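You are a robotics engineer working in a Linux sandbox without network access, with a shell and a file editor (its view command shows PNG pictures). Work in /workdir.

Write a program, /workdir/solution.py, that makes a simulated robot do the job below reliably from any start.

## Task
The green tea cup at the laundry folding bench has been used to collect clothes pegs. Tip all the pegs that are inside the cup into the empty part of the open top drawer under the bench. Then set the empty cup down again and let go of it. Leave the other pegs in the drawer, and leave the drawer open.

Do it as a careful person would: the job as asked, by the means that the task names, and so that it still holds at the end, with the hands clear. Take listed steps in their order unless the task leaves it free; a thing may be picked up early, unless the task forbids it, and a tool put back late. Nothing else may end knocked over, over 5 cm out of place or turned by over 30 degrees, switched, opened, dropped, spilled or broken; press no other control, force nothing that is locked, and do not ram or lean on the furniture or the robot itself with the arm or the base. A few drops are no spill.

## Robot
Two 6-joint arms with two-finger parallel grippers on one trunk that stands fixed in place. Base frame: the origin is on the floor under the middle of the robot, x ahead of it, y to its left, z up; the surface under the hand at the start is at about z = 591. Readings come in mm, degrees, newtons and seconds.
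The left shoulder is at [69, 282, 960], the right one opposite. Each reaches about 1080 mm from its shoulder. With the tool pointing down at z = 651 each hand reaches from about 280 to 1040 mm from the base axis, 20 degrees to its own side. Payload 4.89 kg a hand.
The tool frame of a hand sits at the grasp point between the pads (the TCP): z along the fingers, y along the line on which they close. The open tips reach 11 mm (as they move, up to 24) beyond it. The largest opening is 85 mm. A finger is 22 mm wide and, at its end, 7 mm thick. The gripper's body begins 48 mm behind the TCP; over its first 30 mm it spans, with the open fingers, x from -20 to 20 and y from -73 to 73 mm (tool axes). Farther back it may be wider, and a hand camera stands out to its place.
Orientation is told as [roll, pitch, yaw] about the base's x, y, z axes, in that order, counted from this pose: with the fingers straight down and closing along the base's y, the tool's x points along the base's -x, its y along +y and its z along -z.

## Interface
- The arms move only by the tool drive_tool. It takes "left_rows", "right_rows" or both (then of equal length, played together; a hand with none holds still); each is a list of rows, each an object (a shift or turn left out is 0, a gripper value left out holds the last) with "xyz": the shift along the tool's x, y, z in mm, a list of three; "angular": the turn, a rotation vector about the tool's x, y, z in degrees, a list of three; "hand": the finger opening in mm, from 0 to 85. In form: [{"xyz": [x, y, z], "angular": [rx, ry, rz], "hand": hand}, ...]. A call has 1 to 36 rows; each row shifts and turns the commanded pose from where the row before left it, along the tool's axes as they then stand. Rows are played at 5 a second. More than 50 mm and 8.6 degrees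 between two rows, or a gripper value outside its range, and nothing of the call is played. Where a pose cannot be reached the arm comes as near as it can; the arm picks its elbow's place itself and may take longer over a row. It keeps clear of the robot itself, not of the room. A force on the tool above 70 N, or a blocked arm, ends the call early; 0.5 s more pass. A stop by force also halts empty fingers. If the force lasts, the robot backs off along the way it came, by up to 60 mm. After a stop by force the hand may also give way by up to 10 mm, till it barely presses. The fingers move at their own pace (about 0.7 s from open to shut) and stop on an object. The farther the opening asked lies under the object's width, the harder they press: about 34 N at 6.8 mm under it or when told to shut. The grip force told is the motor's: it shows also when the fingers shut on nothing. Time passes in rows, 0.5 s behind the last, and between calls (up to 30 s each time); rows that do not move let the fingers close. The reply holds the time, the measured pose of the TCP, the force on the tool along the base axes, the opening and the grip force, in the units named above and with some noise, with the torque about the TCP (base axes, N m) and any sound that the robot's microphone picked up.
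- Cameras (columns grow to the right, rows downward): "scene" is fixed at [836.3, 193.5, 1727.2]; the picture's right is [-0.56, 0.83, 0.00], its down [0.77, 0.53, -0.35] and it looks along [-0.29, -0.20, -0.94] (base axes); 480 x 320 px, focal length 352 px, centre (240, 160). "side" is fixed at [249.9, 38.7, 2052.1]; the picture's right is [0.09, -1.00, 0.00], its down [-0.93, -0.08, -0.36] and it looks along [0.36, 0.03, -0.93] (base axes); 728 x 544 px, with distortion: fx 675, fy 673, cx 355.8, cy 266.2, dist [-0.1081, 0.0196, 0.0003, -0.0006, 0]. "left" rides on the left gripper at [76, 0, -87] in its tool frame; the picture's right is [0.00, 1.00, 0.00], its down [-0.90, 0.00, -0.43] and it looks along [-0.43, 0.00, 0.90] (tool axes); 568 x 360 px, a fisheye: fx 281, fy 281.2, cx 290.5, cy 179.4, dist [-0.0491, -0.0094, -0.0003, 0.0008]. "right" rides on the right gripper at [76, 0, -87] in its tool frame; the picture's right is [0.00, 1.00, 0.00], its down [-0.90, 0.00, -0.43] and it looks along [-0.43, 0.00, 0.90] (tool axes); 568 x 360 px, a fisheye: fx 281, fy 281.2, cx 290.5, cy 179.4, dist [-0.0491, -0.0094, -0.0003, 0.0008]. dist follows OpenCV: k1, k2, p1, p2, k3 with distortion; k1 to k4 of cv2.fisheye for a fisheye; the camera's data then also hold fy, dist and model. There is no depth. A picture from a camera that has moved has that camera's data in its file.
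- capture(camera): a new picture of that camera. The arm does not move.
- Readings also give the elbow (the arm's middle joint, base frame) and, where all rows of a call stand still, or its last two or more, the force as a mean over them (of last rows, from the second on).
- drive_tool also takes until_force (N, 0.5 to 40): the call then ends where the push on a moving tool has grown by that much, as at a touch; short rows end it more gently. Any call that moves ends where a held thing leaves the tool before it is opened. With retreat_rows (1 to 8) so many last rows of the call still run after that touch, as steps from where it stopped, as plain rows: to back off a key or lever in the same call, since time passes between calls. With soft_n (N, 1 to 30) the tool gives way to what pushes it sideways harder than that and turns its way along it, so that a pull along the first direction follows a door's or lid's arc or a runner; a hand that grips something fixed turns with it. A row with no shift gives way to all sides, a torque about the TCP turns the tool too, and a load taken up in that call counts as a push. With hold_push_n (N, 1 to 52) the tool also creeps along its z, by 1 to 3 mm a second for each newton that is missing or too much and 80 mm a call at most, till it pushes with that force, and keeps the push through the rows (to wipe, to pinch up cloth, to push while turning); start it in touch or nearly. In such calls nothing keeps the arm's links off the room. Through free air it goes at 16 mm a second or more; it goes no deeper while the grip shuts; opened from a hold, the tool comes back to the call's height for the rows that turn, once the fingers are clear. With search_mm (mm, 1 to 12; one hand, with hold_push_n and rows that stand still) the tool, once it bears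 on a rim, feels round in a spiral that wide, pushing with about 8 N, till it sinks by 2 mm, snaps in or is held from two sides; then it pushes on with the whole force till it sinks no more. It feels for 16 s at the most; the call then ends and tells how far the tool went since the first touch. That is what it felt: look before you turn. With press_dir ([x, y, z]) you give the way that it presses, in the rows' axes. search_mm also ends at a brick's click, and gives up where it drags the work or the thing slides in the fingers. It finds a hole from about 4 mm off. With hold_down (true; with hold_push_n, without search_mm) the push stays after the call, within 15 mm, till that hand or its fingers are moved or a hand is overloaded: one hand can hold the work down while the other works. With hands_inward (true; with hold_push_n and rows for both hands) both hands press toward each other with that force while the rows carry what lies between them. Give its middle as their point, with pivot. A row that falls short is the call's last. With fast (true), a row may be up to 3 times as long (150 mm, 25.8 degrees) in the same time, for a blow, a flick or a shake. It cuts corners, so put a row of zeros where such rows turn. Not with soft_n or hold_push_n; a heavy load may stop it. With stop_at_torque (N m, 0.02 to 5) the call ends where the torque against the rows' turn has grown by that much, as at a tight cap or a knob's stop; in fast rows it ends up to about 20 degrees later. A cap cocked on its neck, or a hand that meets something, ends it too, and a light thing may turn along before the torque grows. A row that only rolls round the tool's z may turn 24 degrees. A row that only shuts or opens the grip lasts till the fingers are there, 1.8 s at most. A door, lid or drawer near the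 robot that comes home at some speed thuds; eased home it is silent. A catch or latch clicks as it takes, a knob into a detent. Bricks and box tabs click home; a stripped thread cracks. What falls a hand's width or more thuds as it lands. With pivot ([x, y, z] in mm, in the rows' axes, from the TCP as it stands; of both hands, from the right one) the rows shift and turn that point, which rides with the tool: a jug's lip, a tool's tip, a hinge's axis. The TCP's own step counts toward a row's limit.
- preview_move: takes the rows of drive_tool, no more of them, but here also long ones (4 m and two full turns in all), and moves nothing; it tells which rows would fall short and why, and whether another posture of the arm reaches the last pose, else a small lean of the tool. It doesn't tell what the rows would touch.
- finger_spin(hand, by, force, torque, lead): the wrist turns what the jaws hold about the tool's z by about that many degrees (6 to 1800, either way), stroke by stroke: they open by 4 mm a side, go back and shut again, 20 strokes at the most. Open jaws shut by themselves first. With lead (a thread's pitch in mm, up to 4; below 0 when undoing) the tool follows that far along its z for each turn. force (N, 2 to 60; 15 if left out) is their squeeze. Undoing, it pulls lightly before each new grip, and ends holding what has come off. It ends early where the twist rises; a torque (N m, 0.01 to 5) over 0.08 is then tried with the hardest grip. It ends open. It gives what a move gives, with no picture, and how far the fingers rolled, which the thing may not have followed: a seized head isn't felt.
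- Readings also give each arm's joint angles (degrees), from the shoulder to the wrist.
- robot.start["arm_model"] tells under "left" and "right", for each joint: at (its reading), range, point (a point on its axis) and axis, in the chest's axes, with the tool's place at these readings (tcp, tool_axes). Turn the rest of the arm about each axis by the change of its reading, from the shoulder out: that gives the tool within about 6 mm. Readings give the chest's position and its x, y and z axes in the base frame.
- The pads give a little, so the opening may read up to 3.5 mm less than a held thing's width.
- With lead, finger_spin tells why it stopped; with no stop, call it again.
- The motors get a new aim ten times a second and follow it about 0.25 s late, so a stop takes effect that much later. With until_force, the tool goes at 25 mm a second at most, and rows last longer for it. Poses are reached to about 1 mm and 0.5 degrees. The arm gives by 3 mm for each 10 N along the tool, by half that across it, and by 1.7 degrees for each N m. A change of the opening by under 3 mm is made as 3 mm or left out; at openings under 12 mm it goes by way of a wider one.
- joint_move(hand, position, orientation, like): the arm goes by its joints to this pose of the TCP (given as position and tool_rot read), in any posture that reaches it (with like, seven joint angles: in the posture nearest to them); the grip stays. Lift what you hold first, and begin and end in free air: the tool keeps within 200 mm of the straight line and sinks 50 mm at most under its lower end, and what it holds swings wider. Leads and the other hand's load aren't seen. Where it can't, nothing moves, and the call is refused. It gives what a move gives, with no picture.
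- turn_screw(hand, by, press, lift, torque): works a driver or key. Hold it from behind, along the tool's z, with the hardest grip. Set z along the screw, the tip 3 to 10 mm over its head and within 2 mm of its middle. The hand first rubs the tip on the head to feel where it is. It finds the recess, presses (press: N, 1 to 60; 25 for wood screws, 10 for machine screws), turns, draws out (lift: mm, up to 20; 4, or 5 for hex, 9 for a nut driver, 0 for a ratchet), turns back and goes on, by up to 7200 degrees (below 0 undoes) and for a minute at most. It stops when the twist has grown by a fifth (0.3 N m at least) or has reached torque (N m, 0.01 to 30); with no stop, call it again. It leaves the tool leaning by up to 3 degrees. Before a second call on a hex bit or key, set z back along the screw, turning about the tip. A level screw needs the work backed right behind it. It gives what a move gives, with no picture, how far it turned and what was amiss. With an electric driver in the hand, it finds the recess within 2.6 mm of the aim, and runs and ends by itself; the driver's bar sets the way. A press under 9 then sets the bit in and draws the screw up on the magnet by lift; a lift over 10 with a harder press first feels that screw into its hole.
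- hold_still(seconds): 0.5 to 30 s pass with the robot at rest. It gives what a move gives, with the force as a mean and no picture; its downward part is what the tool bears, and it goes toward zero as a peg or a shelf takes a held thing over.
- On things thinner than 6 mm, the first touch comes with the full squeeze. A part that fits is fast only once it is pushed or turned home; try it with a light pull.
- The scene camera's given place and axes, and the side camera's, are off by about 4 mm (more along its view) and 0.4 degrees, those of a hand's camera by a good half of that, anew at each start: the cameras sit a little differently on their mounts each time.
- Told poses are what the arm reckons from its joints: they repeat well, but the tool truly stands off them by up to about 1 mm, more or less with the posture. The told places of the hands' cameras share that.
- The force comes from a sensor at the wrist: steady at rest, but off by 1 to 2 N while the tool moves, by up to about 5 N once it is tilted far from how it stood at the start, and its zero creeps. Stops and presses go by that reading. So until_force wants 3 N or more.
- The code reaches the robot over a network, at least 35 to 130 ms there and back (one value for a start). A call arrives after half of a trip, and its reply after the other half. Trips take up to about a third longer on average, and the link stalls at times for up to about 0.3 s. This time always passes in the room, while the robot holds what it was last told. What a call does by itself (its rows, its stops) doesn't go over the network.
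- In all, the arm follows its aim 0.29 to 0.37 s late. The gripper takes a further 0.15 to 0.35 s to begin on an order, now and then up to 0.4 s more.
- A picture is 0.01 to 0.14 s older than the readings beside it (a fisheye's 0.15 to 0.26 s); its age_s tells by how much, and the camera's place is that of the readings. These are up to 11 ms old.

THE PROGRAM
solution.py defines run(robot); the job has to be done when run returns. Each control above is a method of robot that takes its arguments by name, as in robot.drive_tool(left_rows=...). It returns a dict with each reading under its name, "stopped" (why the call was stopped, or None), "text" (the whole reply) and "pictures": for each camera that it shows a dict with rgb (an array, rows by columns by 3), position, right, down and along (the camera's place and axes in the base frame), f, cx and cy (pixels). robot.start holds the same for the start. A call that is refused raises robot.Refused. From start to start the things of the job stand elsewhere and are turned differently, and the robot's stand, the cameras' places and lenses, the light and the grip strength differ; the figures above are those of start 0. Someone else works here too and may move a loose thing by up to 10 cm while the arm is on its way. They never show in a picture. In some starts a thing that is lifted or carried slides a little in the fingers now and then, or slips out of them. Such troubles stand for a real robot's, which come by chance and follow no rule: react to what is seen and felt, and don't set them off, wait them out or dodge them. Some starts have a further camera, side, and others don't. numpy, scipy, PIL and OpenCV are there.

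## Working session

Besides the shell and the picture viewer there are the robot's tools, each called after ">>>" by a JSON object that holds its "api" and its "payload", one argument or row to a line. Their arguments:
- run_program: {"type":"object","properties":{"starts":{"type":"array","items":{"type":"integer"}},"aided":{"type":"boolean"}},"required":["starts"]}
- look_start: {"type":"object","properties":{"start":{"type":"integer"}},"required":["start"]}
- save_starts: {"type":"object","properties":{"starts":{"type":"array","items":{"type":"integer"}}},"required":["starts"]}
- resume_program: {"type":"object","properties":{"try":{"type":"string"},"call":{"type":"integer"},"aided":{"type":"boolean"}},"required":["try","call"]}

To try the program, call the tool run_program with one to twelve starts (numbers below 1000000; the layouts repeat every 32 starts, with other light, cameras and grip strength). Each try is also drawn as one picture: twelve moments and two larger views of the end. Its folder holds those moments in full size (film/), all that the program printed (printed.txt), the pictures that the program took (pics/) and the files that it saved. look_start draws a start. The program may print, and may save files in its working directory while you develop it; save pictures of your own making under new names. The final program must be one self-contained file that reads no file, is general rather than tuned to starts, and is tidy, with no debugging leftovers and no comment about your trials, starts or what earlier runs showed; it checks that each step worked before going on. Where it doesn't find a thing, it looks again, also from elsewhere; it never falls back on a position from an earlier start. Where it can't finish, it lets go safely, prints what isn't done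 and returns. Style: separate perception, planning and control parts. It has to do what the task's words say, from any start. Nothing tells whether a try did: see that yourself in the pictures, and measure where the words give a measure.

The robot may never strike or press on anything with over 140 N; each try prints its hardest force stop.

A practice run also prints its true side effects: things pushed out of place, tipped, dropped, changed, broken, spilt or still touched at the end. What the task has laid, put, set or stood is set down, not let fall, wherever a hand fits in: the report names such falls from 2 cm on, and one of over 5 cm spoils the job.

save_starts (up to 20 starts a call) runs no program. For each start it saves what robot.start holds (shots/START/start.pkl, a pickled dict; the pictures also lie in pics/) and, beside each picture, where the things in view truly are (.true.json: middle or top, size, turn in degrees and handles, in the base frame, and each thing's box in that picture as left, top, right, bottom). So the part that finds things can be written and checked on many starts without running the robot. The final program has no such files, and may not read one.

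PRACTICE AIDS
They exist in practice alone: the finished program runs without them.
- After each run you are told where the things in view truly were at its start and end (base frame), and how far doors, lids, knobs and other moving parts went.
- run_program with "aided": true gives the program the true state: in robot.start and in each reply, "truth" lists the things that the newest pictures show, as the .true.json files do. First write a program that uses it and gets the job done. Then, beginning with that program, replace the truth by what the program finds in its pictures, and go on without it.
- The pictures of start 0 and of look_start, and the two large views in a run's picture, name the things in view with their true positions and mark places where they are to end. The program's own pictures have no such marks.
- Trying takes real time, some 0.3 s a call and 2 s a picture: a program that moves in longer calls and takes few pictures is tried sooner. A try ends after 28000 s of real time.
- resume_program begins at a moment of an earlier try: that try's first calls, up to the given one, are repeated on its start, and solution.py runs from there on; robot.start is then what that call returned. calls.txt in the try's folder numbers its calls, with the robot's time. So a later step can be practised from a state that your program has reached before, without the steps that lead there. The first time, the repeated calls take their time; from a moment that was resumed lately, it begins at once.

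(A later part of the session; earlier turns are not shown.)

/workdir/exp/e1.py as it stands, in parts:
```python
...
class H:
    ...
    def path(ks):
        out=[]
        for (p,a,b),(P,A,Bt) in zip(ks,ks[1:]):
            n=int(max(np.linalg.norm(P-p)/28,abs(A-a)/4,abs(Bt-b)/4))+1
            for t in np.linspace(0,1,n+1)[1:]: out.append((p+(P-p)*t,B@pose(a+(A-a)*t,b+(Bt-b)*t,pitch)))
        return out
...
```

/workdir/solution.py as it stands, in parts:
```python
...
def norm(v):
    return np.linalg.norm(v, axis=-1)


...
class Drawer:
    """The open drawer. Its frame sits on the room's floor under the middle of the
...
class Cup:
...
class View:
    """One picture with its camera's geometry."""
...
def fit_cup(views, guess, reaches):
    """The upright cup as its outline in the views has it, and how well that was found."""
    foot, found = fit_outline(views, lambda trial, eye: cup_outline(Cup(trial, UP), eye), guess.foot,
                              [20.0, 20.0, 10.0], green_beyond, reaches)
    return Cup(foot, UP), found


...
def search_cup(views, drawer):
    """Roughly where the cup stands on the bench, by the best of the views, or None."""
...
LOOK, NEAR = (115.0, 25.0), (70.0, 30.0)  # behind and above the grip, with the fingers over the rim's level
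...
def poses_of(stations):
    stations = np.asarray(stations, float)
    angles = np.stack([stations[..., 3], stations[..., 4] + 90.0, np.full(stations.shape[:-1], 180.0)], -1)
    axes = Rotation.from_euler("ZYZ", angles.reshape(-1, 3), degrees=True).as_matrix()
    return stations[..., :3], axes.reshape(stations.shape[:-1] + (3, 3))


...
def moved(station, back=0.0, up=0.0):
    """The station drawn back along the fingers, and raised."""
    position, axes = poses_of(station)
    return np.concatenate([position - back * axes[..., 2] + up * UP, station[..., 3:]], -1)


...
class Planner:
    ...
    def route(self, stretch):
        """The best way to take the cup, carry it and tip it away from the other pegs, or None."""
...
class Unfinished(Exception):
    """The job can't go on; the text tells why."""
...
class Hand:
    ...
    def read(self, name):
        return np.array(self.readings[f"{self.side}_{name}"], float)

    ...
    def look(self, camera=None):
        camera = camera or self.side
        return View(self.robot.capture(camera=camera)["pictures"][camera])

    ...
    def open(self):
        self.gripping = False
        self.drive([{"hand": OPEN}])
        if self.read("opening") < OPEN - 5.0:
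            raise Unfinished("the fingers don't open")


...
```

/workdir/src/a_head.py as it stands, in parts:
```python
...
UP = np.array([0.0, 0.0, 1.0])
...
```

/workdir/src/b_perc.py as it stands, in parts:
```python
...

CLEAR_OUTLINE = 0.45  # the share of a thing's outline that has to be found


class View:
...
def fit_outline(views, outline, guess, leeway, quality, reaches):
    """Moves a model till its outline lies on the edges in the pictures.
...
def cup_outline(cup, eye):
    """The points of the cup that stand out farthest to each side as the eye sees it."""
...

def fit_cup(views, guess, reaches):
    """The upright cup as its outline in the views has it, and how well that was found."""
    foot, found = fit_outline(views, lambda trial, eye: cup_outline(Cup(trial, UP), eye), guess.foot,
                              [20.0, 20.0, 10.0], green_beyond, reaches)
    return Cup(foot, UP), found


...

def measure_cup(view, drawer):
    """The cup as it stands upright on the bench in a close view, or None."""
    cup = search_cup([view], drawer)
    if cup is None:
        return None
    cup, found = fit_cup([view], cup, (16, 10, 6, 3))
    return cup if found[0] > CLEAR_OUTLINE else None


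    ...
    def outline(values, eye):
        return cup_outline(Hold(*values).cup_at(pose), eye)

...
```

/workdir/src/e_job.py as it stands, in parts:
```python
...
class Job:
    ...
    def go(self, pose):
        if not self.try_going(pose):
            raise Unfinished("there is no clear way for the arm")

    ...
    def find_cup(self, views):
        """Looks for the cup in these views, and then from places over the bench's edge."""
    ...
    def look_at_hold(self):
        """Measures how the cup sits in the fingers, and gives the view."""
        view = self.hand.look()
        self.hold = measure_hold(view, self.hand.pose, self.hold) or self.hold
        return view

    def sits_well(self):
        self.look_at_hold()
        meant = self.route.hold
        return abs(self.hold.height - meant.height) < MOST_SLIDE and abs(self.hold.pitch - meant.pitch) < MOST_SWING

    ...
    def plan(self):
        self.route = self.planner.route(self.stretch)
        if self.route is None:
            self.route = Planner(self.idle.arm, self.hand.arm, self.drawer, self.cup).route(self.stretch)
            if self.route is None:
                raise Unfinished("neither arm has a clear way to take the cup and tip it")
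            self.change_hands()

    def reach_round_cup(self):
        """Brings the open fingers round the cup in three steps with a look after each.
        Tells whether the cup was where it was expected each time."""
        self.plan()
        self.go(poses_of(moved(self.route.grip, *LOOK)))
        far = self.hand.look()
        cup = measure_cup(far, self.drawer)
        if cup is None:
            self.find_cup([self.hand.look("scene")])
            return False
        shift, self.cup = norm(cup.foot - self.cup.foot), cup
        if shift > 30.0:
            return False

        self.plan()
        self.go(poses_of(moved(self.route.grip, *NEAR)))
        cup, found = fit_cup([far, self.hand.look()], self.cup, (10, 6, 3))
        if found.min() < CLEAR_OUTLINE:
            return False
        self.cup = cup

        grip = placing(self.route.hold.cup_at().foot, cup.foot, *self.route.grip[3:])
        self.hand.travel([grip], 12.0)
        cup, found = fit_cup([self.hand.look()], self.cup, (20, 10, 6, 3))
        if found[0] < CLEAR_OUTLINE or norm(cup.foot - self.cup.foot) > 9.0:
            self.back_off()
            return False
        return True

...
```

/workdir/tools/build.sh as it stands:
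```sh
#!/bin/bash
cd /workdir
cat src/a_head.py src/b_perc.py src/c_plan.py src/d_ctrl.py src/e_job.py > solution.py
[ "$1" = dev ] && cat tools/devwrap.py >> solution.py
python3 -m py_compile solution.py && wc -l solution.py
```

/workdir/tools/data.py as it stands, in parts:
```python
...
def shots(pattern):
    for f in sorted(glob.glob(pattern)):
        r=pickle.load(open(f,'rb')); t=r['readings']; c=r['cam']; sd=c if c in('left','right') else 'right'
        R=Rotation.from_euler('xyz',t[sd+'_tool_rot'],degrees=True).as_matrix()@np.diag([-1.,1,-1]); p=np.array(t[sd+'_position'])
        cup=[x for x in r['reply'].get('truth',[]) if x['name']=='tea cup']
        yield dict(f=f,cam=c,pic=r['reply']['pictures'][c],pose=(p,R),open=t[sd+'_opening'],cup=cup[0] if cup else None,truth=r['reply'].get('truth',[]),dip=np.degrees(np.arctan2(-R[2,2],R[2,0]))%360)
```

```bash
cd /workdir && tools/build.sh >/dev/null && cat > tools/t32.py <<'EOF'
import sys,glob,numpy as np,copy
sys.path.insert(0,'/workdir'); sys.path.insert(0,'/workdir/tools')
import solution as S, data
res={}
for r in sorted(glob.glob('runs/01[012]_*')):
    sh=list(data.shots(r+'/0*_right.pkl'))
    k=next(i for i,s in enumerate(sh) if s['dip']<40 or s['dip']>300 or s['pose'][1][2,2]>-0.6)
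    far,near=S.View(sh[k]['pic']),S.View(sh[k+1]['pic'])
    true=np.array(sh[k]['cup']['centre'])-39*S.UP
    row=[]
    for d in (0,6,12,20):
        for a in ((0,) if d==0 else (0,90,180,270)):
            off=d*np.array([np.cos(np.radians(a)),np.sin(np.radians(a)),0])
            f=copy.copy(far); f.eye=far.eye+off
            c,_=S.fit_cup([f],S.Cup(true+off,S.UP),(16,10,6,3))
            c,found=S.fit_cup([f,near],c,(10,6,3))
            res.setdefault(d,[]).append([found.min(),found.mean(),found[1],S.norm((c.foot-true)[:2])])
for d,v in res.items():
    v=np.array(v); print(d,'min',np.percentile(v[:,0],[0,10,50,90,100]).round(2),'mean',np.percentile(v[:,1],[0,10,50,90,100]).round(2),'near',np.percentile(v[:,2],[0,10,50,90,100]).round(2))
    for name,ok in (('min>.45',v[:,0]>.45),('min>.3',v[:,0]>.3),('mean>.45',v[:,1]>.45),('near>.45',v[:,2]>.45)):
        print('    ',name,ok.mean().round(2),'worst error if accepted',v[ok,3].max().round(1) if ok.any() else None)
EOF
OMP_NUM_THREADS=1 python3 tools/t32.py
```

```text
0 min [0.65 0.68 0.74 0.8  0.87] mean [0.69 0.7  0.77 0.84 0.88] near [0.67 0.68 0.78 0.84 0.88]
     min>.45 1.0 worst error if accepted 6.1
     min>.3 1.0 worst error if accepted 6.1
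     mean>.45 1.0 worst error if accepted 6.1
     near>.45 1.0 worst error if accepted 6.1
6 min [0.17 0.32 0.47 0.57 0.63] mean [0.42 0.52 0.59 0.65 0.74] near [0.2  0.44 0.58 0.83 0.93]
     min>.45 0.52 worst error if accepted 13.8
     min>.3 0.92 worst error if accepted 13.8
     mean>.45 0.98 worst error if accepted 13.8
     near>.45 0.88 worst error if accepted 13.8
12 min [0.05 0.08 0.12 0.48 0.53] mean [0.36 0.39 0.45 0.52 0.56] near [0.05 0.08 0.12 0.52 0.7 ]
     min>.45 0.18 worst error if accepted 26.6
     min>.3 0.33 worst error if accepted 26.6
     mean>.45 0.47 worst error if accepted 26.6
     near>.45 0.22 worst error if accepted 26.6
20 min [0.02 0.05 0.07 0.12 0.27] mean [0.33 0.37 0.41 0.47 0.51] near [0.02 0.05 0.07 0.12 0.27]
     min>.45 0.0 worst error if accepted None
     min>.3 0.0 worst error if accepted None
     mean>.45 0.19 worst error if accepted 29.8
     near>.45 0.0 worst error if accepted None
```

```bash
cd /workdir && sed -n 1,20p runs/011_start16/log.txt | cut -c1-140; cat > tools/t33.py <<'EOF'
import sys,glob,numpy as np,copy,pickle
sys.path.insert(0,'/workdir'); sys.path.insert(0,'/workdir/tools')
import solution as S, data
np.set_printoptions(precision=1,suppress=True,linewidth=200)
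for r in sorted(glob.glob('runs/01[0124]_*')):
    sh=list(data.shots(r+'/0*_right.pkl'))
    L=[l for l in open(r+'/log.txt') if l.startswith('fit_drawer')][-1].split(); d=S.Drawer(*map(float,L[1:5]))
    # the last far/near pair before the first grip
    g=next((i for i,s in enumerate(sh) if s['open']<80),None)
    if g is None: continue
    far,near=S.View(sh[g-3]['pic']),S.View(sh[g-2]['pic']); true=np.array(sh[g-3]['cup']['centre'])-39*S.UP
    c0=S.search_cup([far],d); line=r[5:].ljust(14)
    for r1,r2 in (((16,10,6,3),(10,6,3)),((16,10,6,3),(16,10,6,3,3)),((16,10,6,6,3,3),(16,10,6,3,3))):
        c,f1=S.fit_cup([far],c0,r1); c2,f=S.fit_cup([far,near],c,r2)
        line+=f' | {f1[0]*100:.0f} {S.norm((c.foot-true)[:2]):4.1f} > {f[0]*100:.0f} {f[1]*100:.0f} {S.norm((c2.foot-true)[:2]):.1f} {(c2.foot-true)[2]:4.1f}'
    print(line)
EOF
OMP_NUM_THREADS=1 python3 tools/t33.py
```

```text
fit_drawer 456 -131 44.8 271 [0.7 0.7 0.6 0.7]
search_cup [946.2 -62.3 865. ]
  [1] drive_tool t=10.7 36 right [677.7, -142.5, 1050.0] F [-0.4, 0.4, -0.4] open 85.0 0.0  
  [2] drive_tool t=11.7 1 right [677.6, -142.5, 1050.2] F [-0.3, 0.1, -0.2] open 85.0 0.1  
  [3] capture right [([945.0, -62.0, 911.0], 0)]
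fit_drawer 452 -127 44.5 275 [0.6 0.7 0.4 0.6 0.8]
empty_stretch [-272.    8.]
route pitch 24.0 grip [946.2 -62.3 915.  -16.   24. ] carry 3 tip [588.8 -80.1 977.3 -35.5  86. ] 7 clear 28
  [4] drive_tool t=19.5 26 right [845.2, -32.3, 987.6] F [-2.0, 1.3, -0.6] open 85.0 0.0  
  [5] capture right [([945.0, -62.0, 911.0], 0)]
search_cup [950.7 -64.1 865. ]
fit_cup [951.5 -61.5 867.4] [68.]
route pitch 24.0 grip [951.5 -61.5 917.4 -16.   24. ] carry 3 tip [588.8 -80.1 977.3 -35.5  86. ] 7 clear 28
  [6] drive_tool t=23.0 6 right [889.9, -45.1, 975.8] F [-2.6, 0.5, -0.3] open 85.0 0.0  
  [7] capture right [([945.0, -62.0, 911.0], 0)]
fit_cup [946.8 -60.  870.4] [45. 60.]
  [8] drive_tool t=25.8 9 right [947.2, -59.6, 920.9] F [-2.1, 1.3, -0.3] open 85.0 0.0  
  [9] capture right [([945.0, -62.0, 911.0], 0)]
fit_cup [943.8 -61.7 875.2] [78.]
reach_round_cup True
010_start14    | 70  6.2 > 68 83 2.3  4.0 | 70  6.2 > 68 82 2.4  4.2 | 70  6.6 > 65 85 2.4  4.3
010_start28    | 85  1.9 > 88 90 1.5  0.4 | 85  1.9 > 88 87 1.6  0.4 | 85  2.2 > 88 87 1.5  0.4
010_start5     | 70  6.0 > 77 83 4.4 -0.7 | 70  6.0 > 68 77 4.3 -0.7 | 68  6.1 > 77 82 4.5 -0.8
010_start9     | 68  8.6 > 73 83 6.0 -2.6 | 68  8.6 > 75 83 6.2 -2.9 | 73  8.1 > 75 85 6.2 -2.9
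011_start16    | 68  6.5 > 45 60 2.7 -1.6 | 68  6.5 > 70 73 1.1  2.1 | 72  6.6 > 73 75 1.3  2.4
011_start17    | 80  2.6 > 78 77 2.9  1.2 | 80  2.6 > 78 78 2.8  0.9 | 80  2.7 > 78 78 2.8  0.9
011_start18    | 85  5.7 > 88 90 5.7  2.5 | 85  5.7 > 88 85 5.6  2.3 | 85  5.6 > 87 85 5.6  2.4
011_start19    | 80  7.0 > 70 70 5.5 -3.9 | 80  7.0 > 73 63 5.2 -3.6 | 77  6.7 > 72 60 5.3 -3.6
011_start20    | 77  4.8 > 65 85 2.3  1.0 | 77  4.8 > 68 82 2.3  0.8 | 77  5.0 > 67 78 2.2  0.5
011_start21    | 67  5.6 > 65 68 4.7 -1.0 | 67  5.6 > 65 62 4.6 -0.9 | 67  5.5 > 70 62 4.5 -0.8
011_start22    | 65  1.4 > 67 70 1.6  2.5 | 65  1.4 > 65 75 1.8  2.8 | 68  1.2 > 67 72 1.8  2.8
011_start23    | 92  3.7 > 90 87 3.8  2.0 | 92  3.7 > 92 83 4.0  2.2 | 92  3.8 > 92 87 3.9  2.1
011_start24    | 80  0.4 > 68 82 3.3 -0.2 | 80  0.4 > 73 82 3.1 -0.1 | 80  0.4 > 72 82 3.1 -0.0
011_start26    | 73  2.5 > 83 80 2.1  3.3 | 73  2.5 > 80 78 2.0  3.1 | 75  2.5 > 80 77 2.0  3.1
011_start27    | 77  3.2 > 77 73 1.9  2.6 | 77  3.2 > 78 75 1.9  2.6 | 78  2.9 > 75 73 1.8  2.6
011_start29    | 75  1.1 > 73 67 1.9 -2.7 | 75  1.1 > 70 65 2.0 -2.9 | 67  1.4 > 68 68 1.8 -2.5
012_start100   | 60  5.3 > 60 62 1.6  0.1 | 60  5.3 > 70 62 2.8 -1.0 | 67  1.1 > 78 73 2.5 -0.9
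012_start101   | 75  2.0 > 73 72 3.4  2.2 | 75  2.0 > 75 73 3.4  2.2 | 75  2.0 > 75 72 3.4  2.2
012_start102   | 73  1.7 > 72 80 0.2  0.6 | 73  1.7 > 73 80 0.1  0.5 | 73  1.8 > 73 83 0.0  0.4
012_start103   | 70  6.5 > 75 68 4.8 -7.3 | 70  6.5 > 72 68 4.8 -7.1 | 77  6.0 > 73 65 4.8 -7.1
012_start104   | 75  2.6 > 77 83 1.2  1.7 | 75  2.6 > 82 83 1.2  1.8 | 78  2.6 > 80 88 1.1  1.9
012_start105   | 72  1.4 > 72 65 2.4 -0.0 | 72  1.4 > 68 70 2.7  0.3 | 68  0.8 > 73 68 2.4  0.1
012_start106   | 75  5.4 > 80 70 4.9  0.5 | 75  5.4 > 73 75 5.9  1.3 | 77  6.1 > 82 68 3.3 -1.0
012_start107   | 75  0.5 > 77 77 0.9 -1.9 | 75  0.5 > 77 83 1.0 -1.5 | 68  0.4 > 70 82 1.1 -1.4
012_start108   | 72  5.5 > 78 85 3.5 -1.6 | 72  5.5 > 72 65 4.4 -2.1 | 73  5.9 > 77 83 3.3 -1.3
012_start109   | 80  2.8 > 82 88 2.5 -0.2 | 80  2.8 > 80 87 2.6 -0.1 | 80  2.8 > 87 85 2.4 -0.4
012_start110   | 75  1.5 > 75 85 3.2  1.9 | 75  1.5 > 77 83 3.5  2.2 | 77  2.0 > 78 87 3.5  2.2
012_start111   | 80  4.4 > 87 78 3.2  3.5 | 80  4.4 > 78 60 2.4  2.6 | 73  3.9 > 73 62 3.1  3.4
014_start0     | 70  1.6 > 75 85 2.8  3.3 | 70  1.6 > 73 85 2.5  3.1 | 75  1.8 > 73 83 2.8  3.3
014_start1     | 72  2.5 > 78 65 3.6 -0.4 | 72  2.5 > 68 65 4.0  0.1 | 73  2.6 > 75 70 4.2  0.1
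014_start10    | 82  2.4 > 82 73 2.2  0.8 | 82  2.4 > 77 70 1.7  1.2 | 83  1.9 > 82 70 1.9  1.0
014_start12    | 75  2.7 > 67 65 0.7  0.3 | 75  2.7 > 72 67 0.6  0.2 | 68  2.9 > 67 68 0.6  0.2
014_start13    | 65  4.2 > 67 85 0.4  2.1 | 65  4.2 > 68 90 0.2  1.7 | 67  4.6 > 70 88 0.4  2.0
014_start2     | 77  3.4 > 72 78 1.2 -0.6 | 77  3.4 > 72 78 0.9 -0.4 | 78  3.5 > 72 78 0.9 -0.4
014_start3     | 80  5.1 > 77 73 3.2  1.6 | 80  5.1 > 75 63 3.8  1.1 | 78  4.6 > 75 60 4.3  0.7
014_start4     | 67  4.2 > 75 82 1.5  2.1 | 67  4.2 > 80 83 1.6  2.1 | 82  1.5 > 82 78 1.4  2.0
014_start7     | 68  1.2 > 63 57 1.9 -0.6 | 68  1.2 > 68 70 3.1  0.6 | 67  1.4 > 63 67 2.9  0.5
014_start8     | 65  4.2 > 78 75 2.0 -1.3 | 65  4.2 > 77 85 1.1 -0.3 | 67  4.6 > 82 73 2.0 -1.4
```

```bash
cd /workdir && python3 - <<'EOF'
def sub(f,a,b):
    s=open(f).read(); assert s.count(a)==1,(f,a,s.count(a)); open(f,'w').write(s.replace(a,b))
sub('src/b_perc.py','''CLEAR_OUTLINE = 0.45  # the share of a thing's outline that has to be found
''','''CLEAR_OUTLINE = 0.45  # the share of a thing's outline that has to be found
UPRIGHT_OUTLINE = 0.53  # and of the cup's, to tell it from one that lies on its side
''')
sub('src/b_perc.py','''def measure_cup(view, drawer):''','''def measure_cup(view, drawer, least=CLEAR_OUTLINE):''')
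sub('src/b_perc.py','''    cup, found = fit_cup([view], cup, (16, 10, 6, 3))
    return cup if found[0] > CLEAR_OUTLINE else None''','''    cup, found = fit_cup([view], cup)
    return cup if found[0] > least else None''')
sub('src/b_perc.py','''def fit_cup(views, guess, reaches):''','''def fit_cup(views, guess):''')
sub('src/b_perc.py','''[20.0, 20.0, 10.0], green_beyond, reaches)''','''[20.0, 20.0, 10.0], green_beyond, (18, 10, 6, 3, 3))''')
sub('src/e_job.py','''fit_cup([far, self.hand.look()], self.cup, (10, 6, 3))''','''fit_cup([far, self.hand.look()], self.cup)''')
sub('src/e_job.py','''fit_cup([self.hand.look()], self.cup, (20, 10, 6, 3))''','''fit_cup([self.hand.look()], self.cup)''')
sub('src/e_job.py','''    def reach_round_cup(self):
        """Brings the open fingers round the cup in three steps with a look after each.
        Tells whether the cup was where it was expected each time."""
        self.plan()
        self.go(poses_of(moved(self.route.grip, *LOOK)))
        far = self.hand.look()
''','''    def face_cup(self):
        """Goes to where the way to the grip begins, and gives the view from there."""
        self.plan()
        self.go(poses_of(moved(self.route.grip, *LOOK)))
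        return self.hand.look()

    def reach_round_cup(self):
        """Brings the open fingers round the cup in three steps with a look after each.
        Tells whether the cup was where it was expected each time."""
        far = self.face_cup()
''')
sub('src/e_job.py','''        view = self.hand.look()
        cup = measure_cup(view, self.drawer)
        if cup is None:
            self.find_cup([self.hand.look("scene")])
        else:
            self.cup = cup
        self.stood = True
''','''        cup = measure_cup(self.hand.look(), self.drawer, UPRIGHT_OUTLINE)
        if cup is None:
            self.find_cup([self.hand.look("scene")])
            cup = measure_cup(self.face_cup(), self.drawer, UPRIGHT_OUTLINE)
        if cup is None:
            raise Unfinished("the cup doesn't stand upright")
        self.cup, self.stood = cup, True
''')
EOF
tools/build.sh && cat > tools/t34.py <<'EOF'
import sys,glob,numpy as np
sys.path.insert(0,'/workdir'); sys.path.insert(0,'/workdir/tools')
import solution as S, data
A=[];Ly=[];G=[];T=[]
for r in sorted(glob.glob('runs/01[01245]_*')):
    sh=list(data.shots(r+'/0*_right.pkl'))
    L=[l for l in open(r+'/log.txt') if l.startswith('fit_drawer')][-1].split(); d=S.Drawer(*map(float,L[1:5]))
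    for s in sh:
        if s['open']>80 and s['cup'] and s['pose'][1][2,2]>-0.6 and s['cup']['centre'][2]>850:
            true=np.array(s['cup']['centre'])-39*S.UP; v=S.View(s['pic']); dist=S.norm(true-s['pose'][0])
            if dist>140:
                c=S.search_cup([v],d); f=0 if c is None else S.fit_cup([v],c)[1][0]
                (Ly if s['cup'].get('tilt',0)>30 else A).append(round(f*100))
    g=next((i for i,s in enumerate(sh) if s['open']<80),None)
    if g is None: continue
    far,near,at=[S.View(sh[g-k]['pic']) for k in (3,2,1)]; true=np.array(sh[g-3]['cup']['centre'])-39*S.UP
    c=S.measure_cup(far,d); c2,f=S.fit_cup([far,near],c); c3,f3=S.fit_cup([at],c2)
    T.append(round(f.min()*100)); G.append((round(f3[0]*100),round(S.norm(c3.foot-c2.foot),1)))
print('standing',sorted(A)[:15],len(A)); print('lying',sorted(Ly)); print('two views',sorted(T)[:10]); print('at grip found',sorted(g[0] for g in G)[:10],'shift',sorted(float(g[1]) for g in G)[-10:])
EOF
OMP_NUM_THREADS=1 python3 tools/t34.py
```

```text
1144 solution.py
standing [55, 58, 62, 65, 65, 65, 67, 67, 67, 67, 67, 67, 67, 68, 68] 93
lying [30, 32, 33, 35, 37, 43, 52]
two views [48, 58, 60, 60, 62, 62, 65, 65, 67, 67]
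at grip found [62, 65, 68, 70, 70, 72, 73, 73, 73, 73] shift [2.6, 2.7, 2.7, 2.7, 3.0, 3.1, 3.1, 3.1, 3.3, 6.3]
```

```bash
cd /workdir && python3 - <<'EOF'
def sub(f,a,b):
    s=open(f).read(); assert s.count(a)==1,(f,a,s.count(a)); open(f,'w').write(s.replace(a,b))
sub('src/b_perc.py','''    foot, found = fit_outline(views, lambda trial, eye: cup_outline(Cup(trial, UP), eye), guess.foot,
                              [20.0, 20.0, 10.0], green_beyond, (18, 10, 6, 3, 3))
    return Cup(foot, UP), found''','''    def outline(foot, eye):
        return cup_outline(Cup(foot, UP), eye)

    fits = [fit_outline(views, outline, guess.foot, [20.0, 20.0, 10.0], green_beyond, (reach, 10, 6, 3, 3))
            for reach in (8, 12, 16, 20)]
    foot, found = max(fits, key=lambda fit: fit[1].min())
    return Cup(foot, UP), found''')
EOF
tools/build.sh && time OMP_NUM_THREADS=1 python3 tools/t34.py
```

```text
1148 solution.py
standing [65, 67, 68, 68, 68, 68, 68, 70, 70, 70, 70, 70, 70, 70, 70] 93
lying [33, 40, 42, 43, 43, 50, 52]
two views [65, 65, 67, 67, 67, 67, 68, 68, 68, 68]
at grip found [68, 70, 70, 72, 72, 73, 73, 75, 75, 75] shift [2.5, 2.6, 2.7, 2.8, 2.8, 2.9, 3.1, 3.1, 3.2, 3.3]
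real	0m11.008s
user	0m10.737s
sys	0m0.253s
```

```bash
cd /workdir && sed -i 's/^UPRIGHT_OUTLINE = 0.53/UPRIGHT_OUTLINE = 0.57/' src/b_perc.py && tools/build.sh && awk 'length > 120 {print FNR": "length}' solution.py
```

```text
1148 solution.py
```

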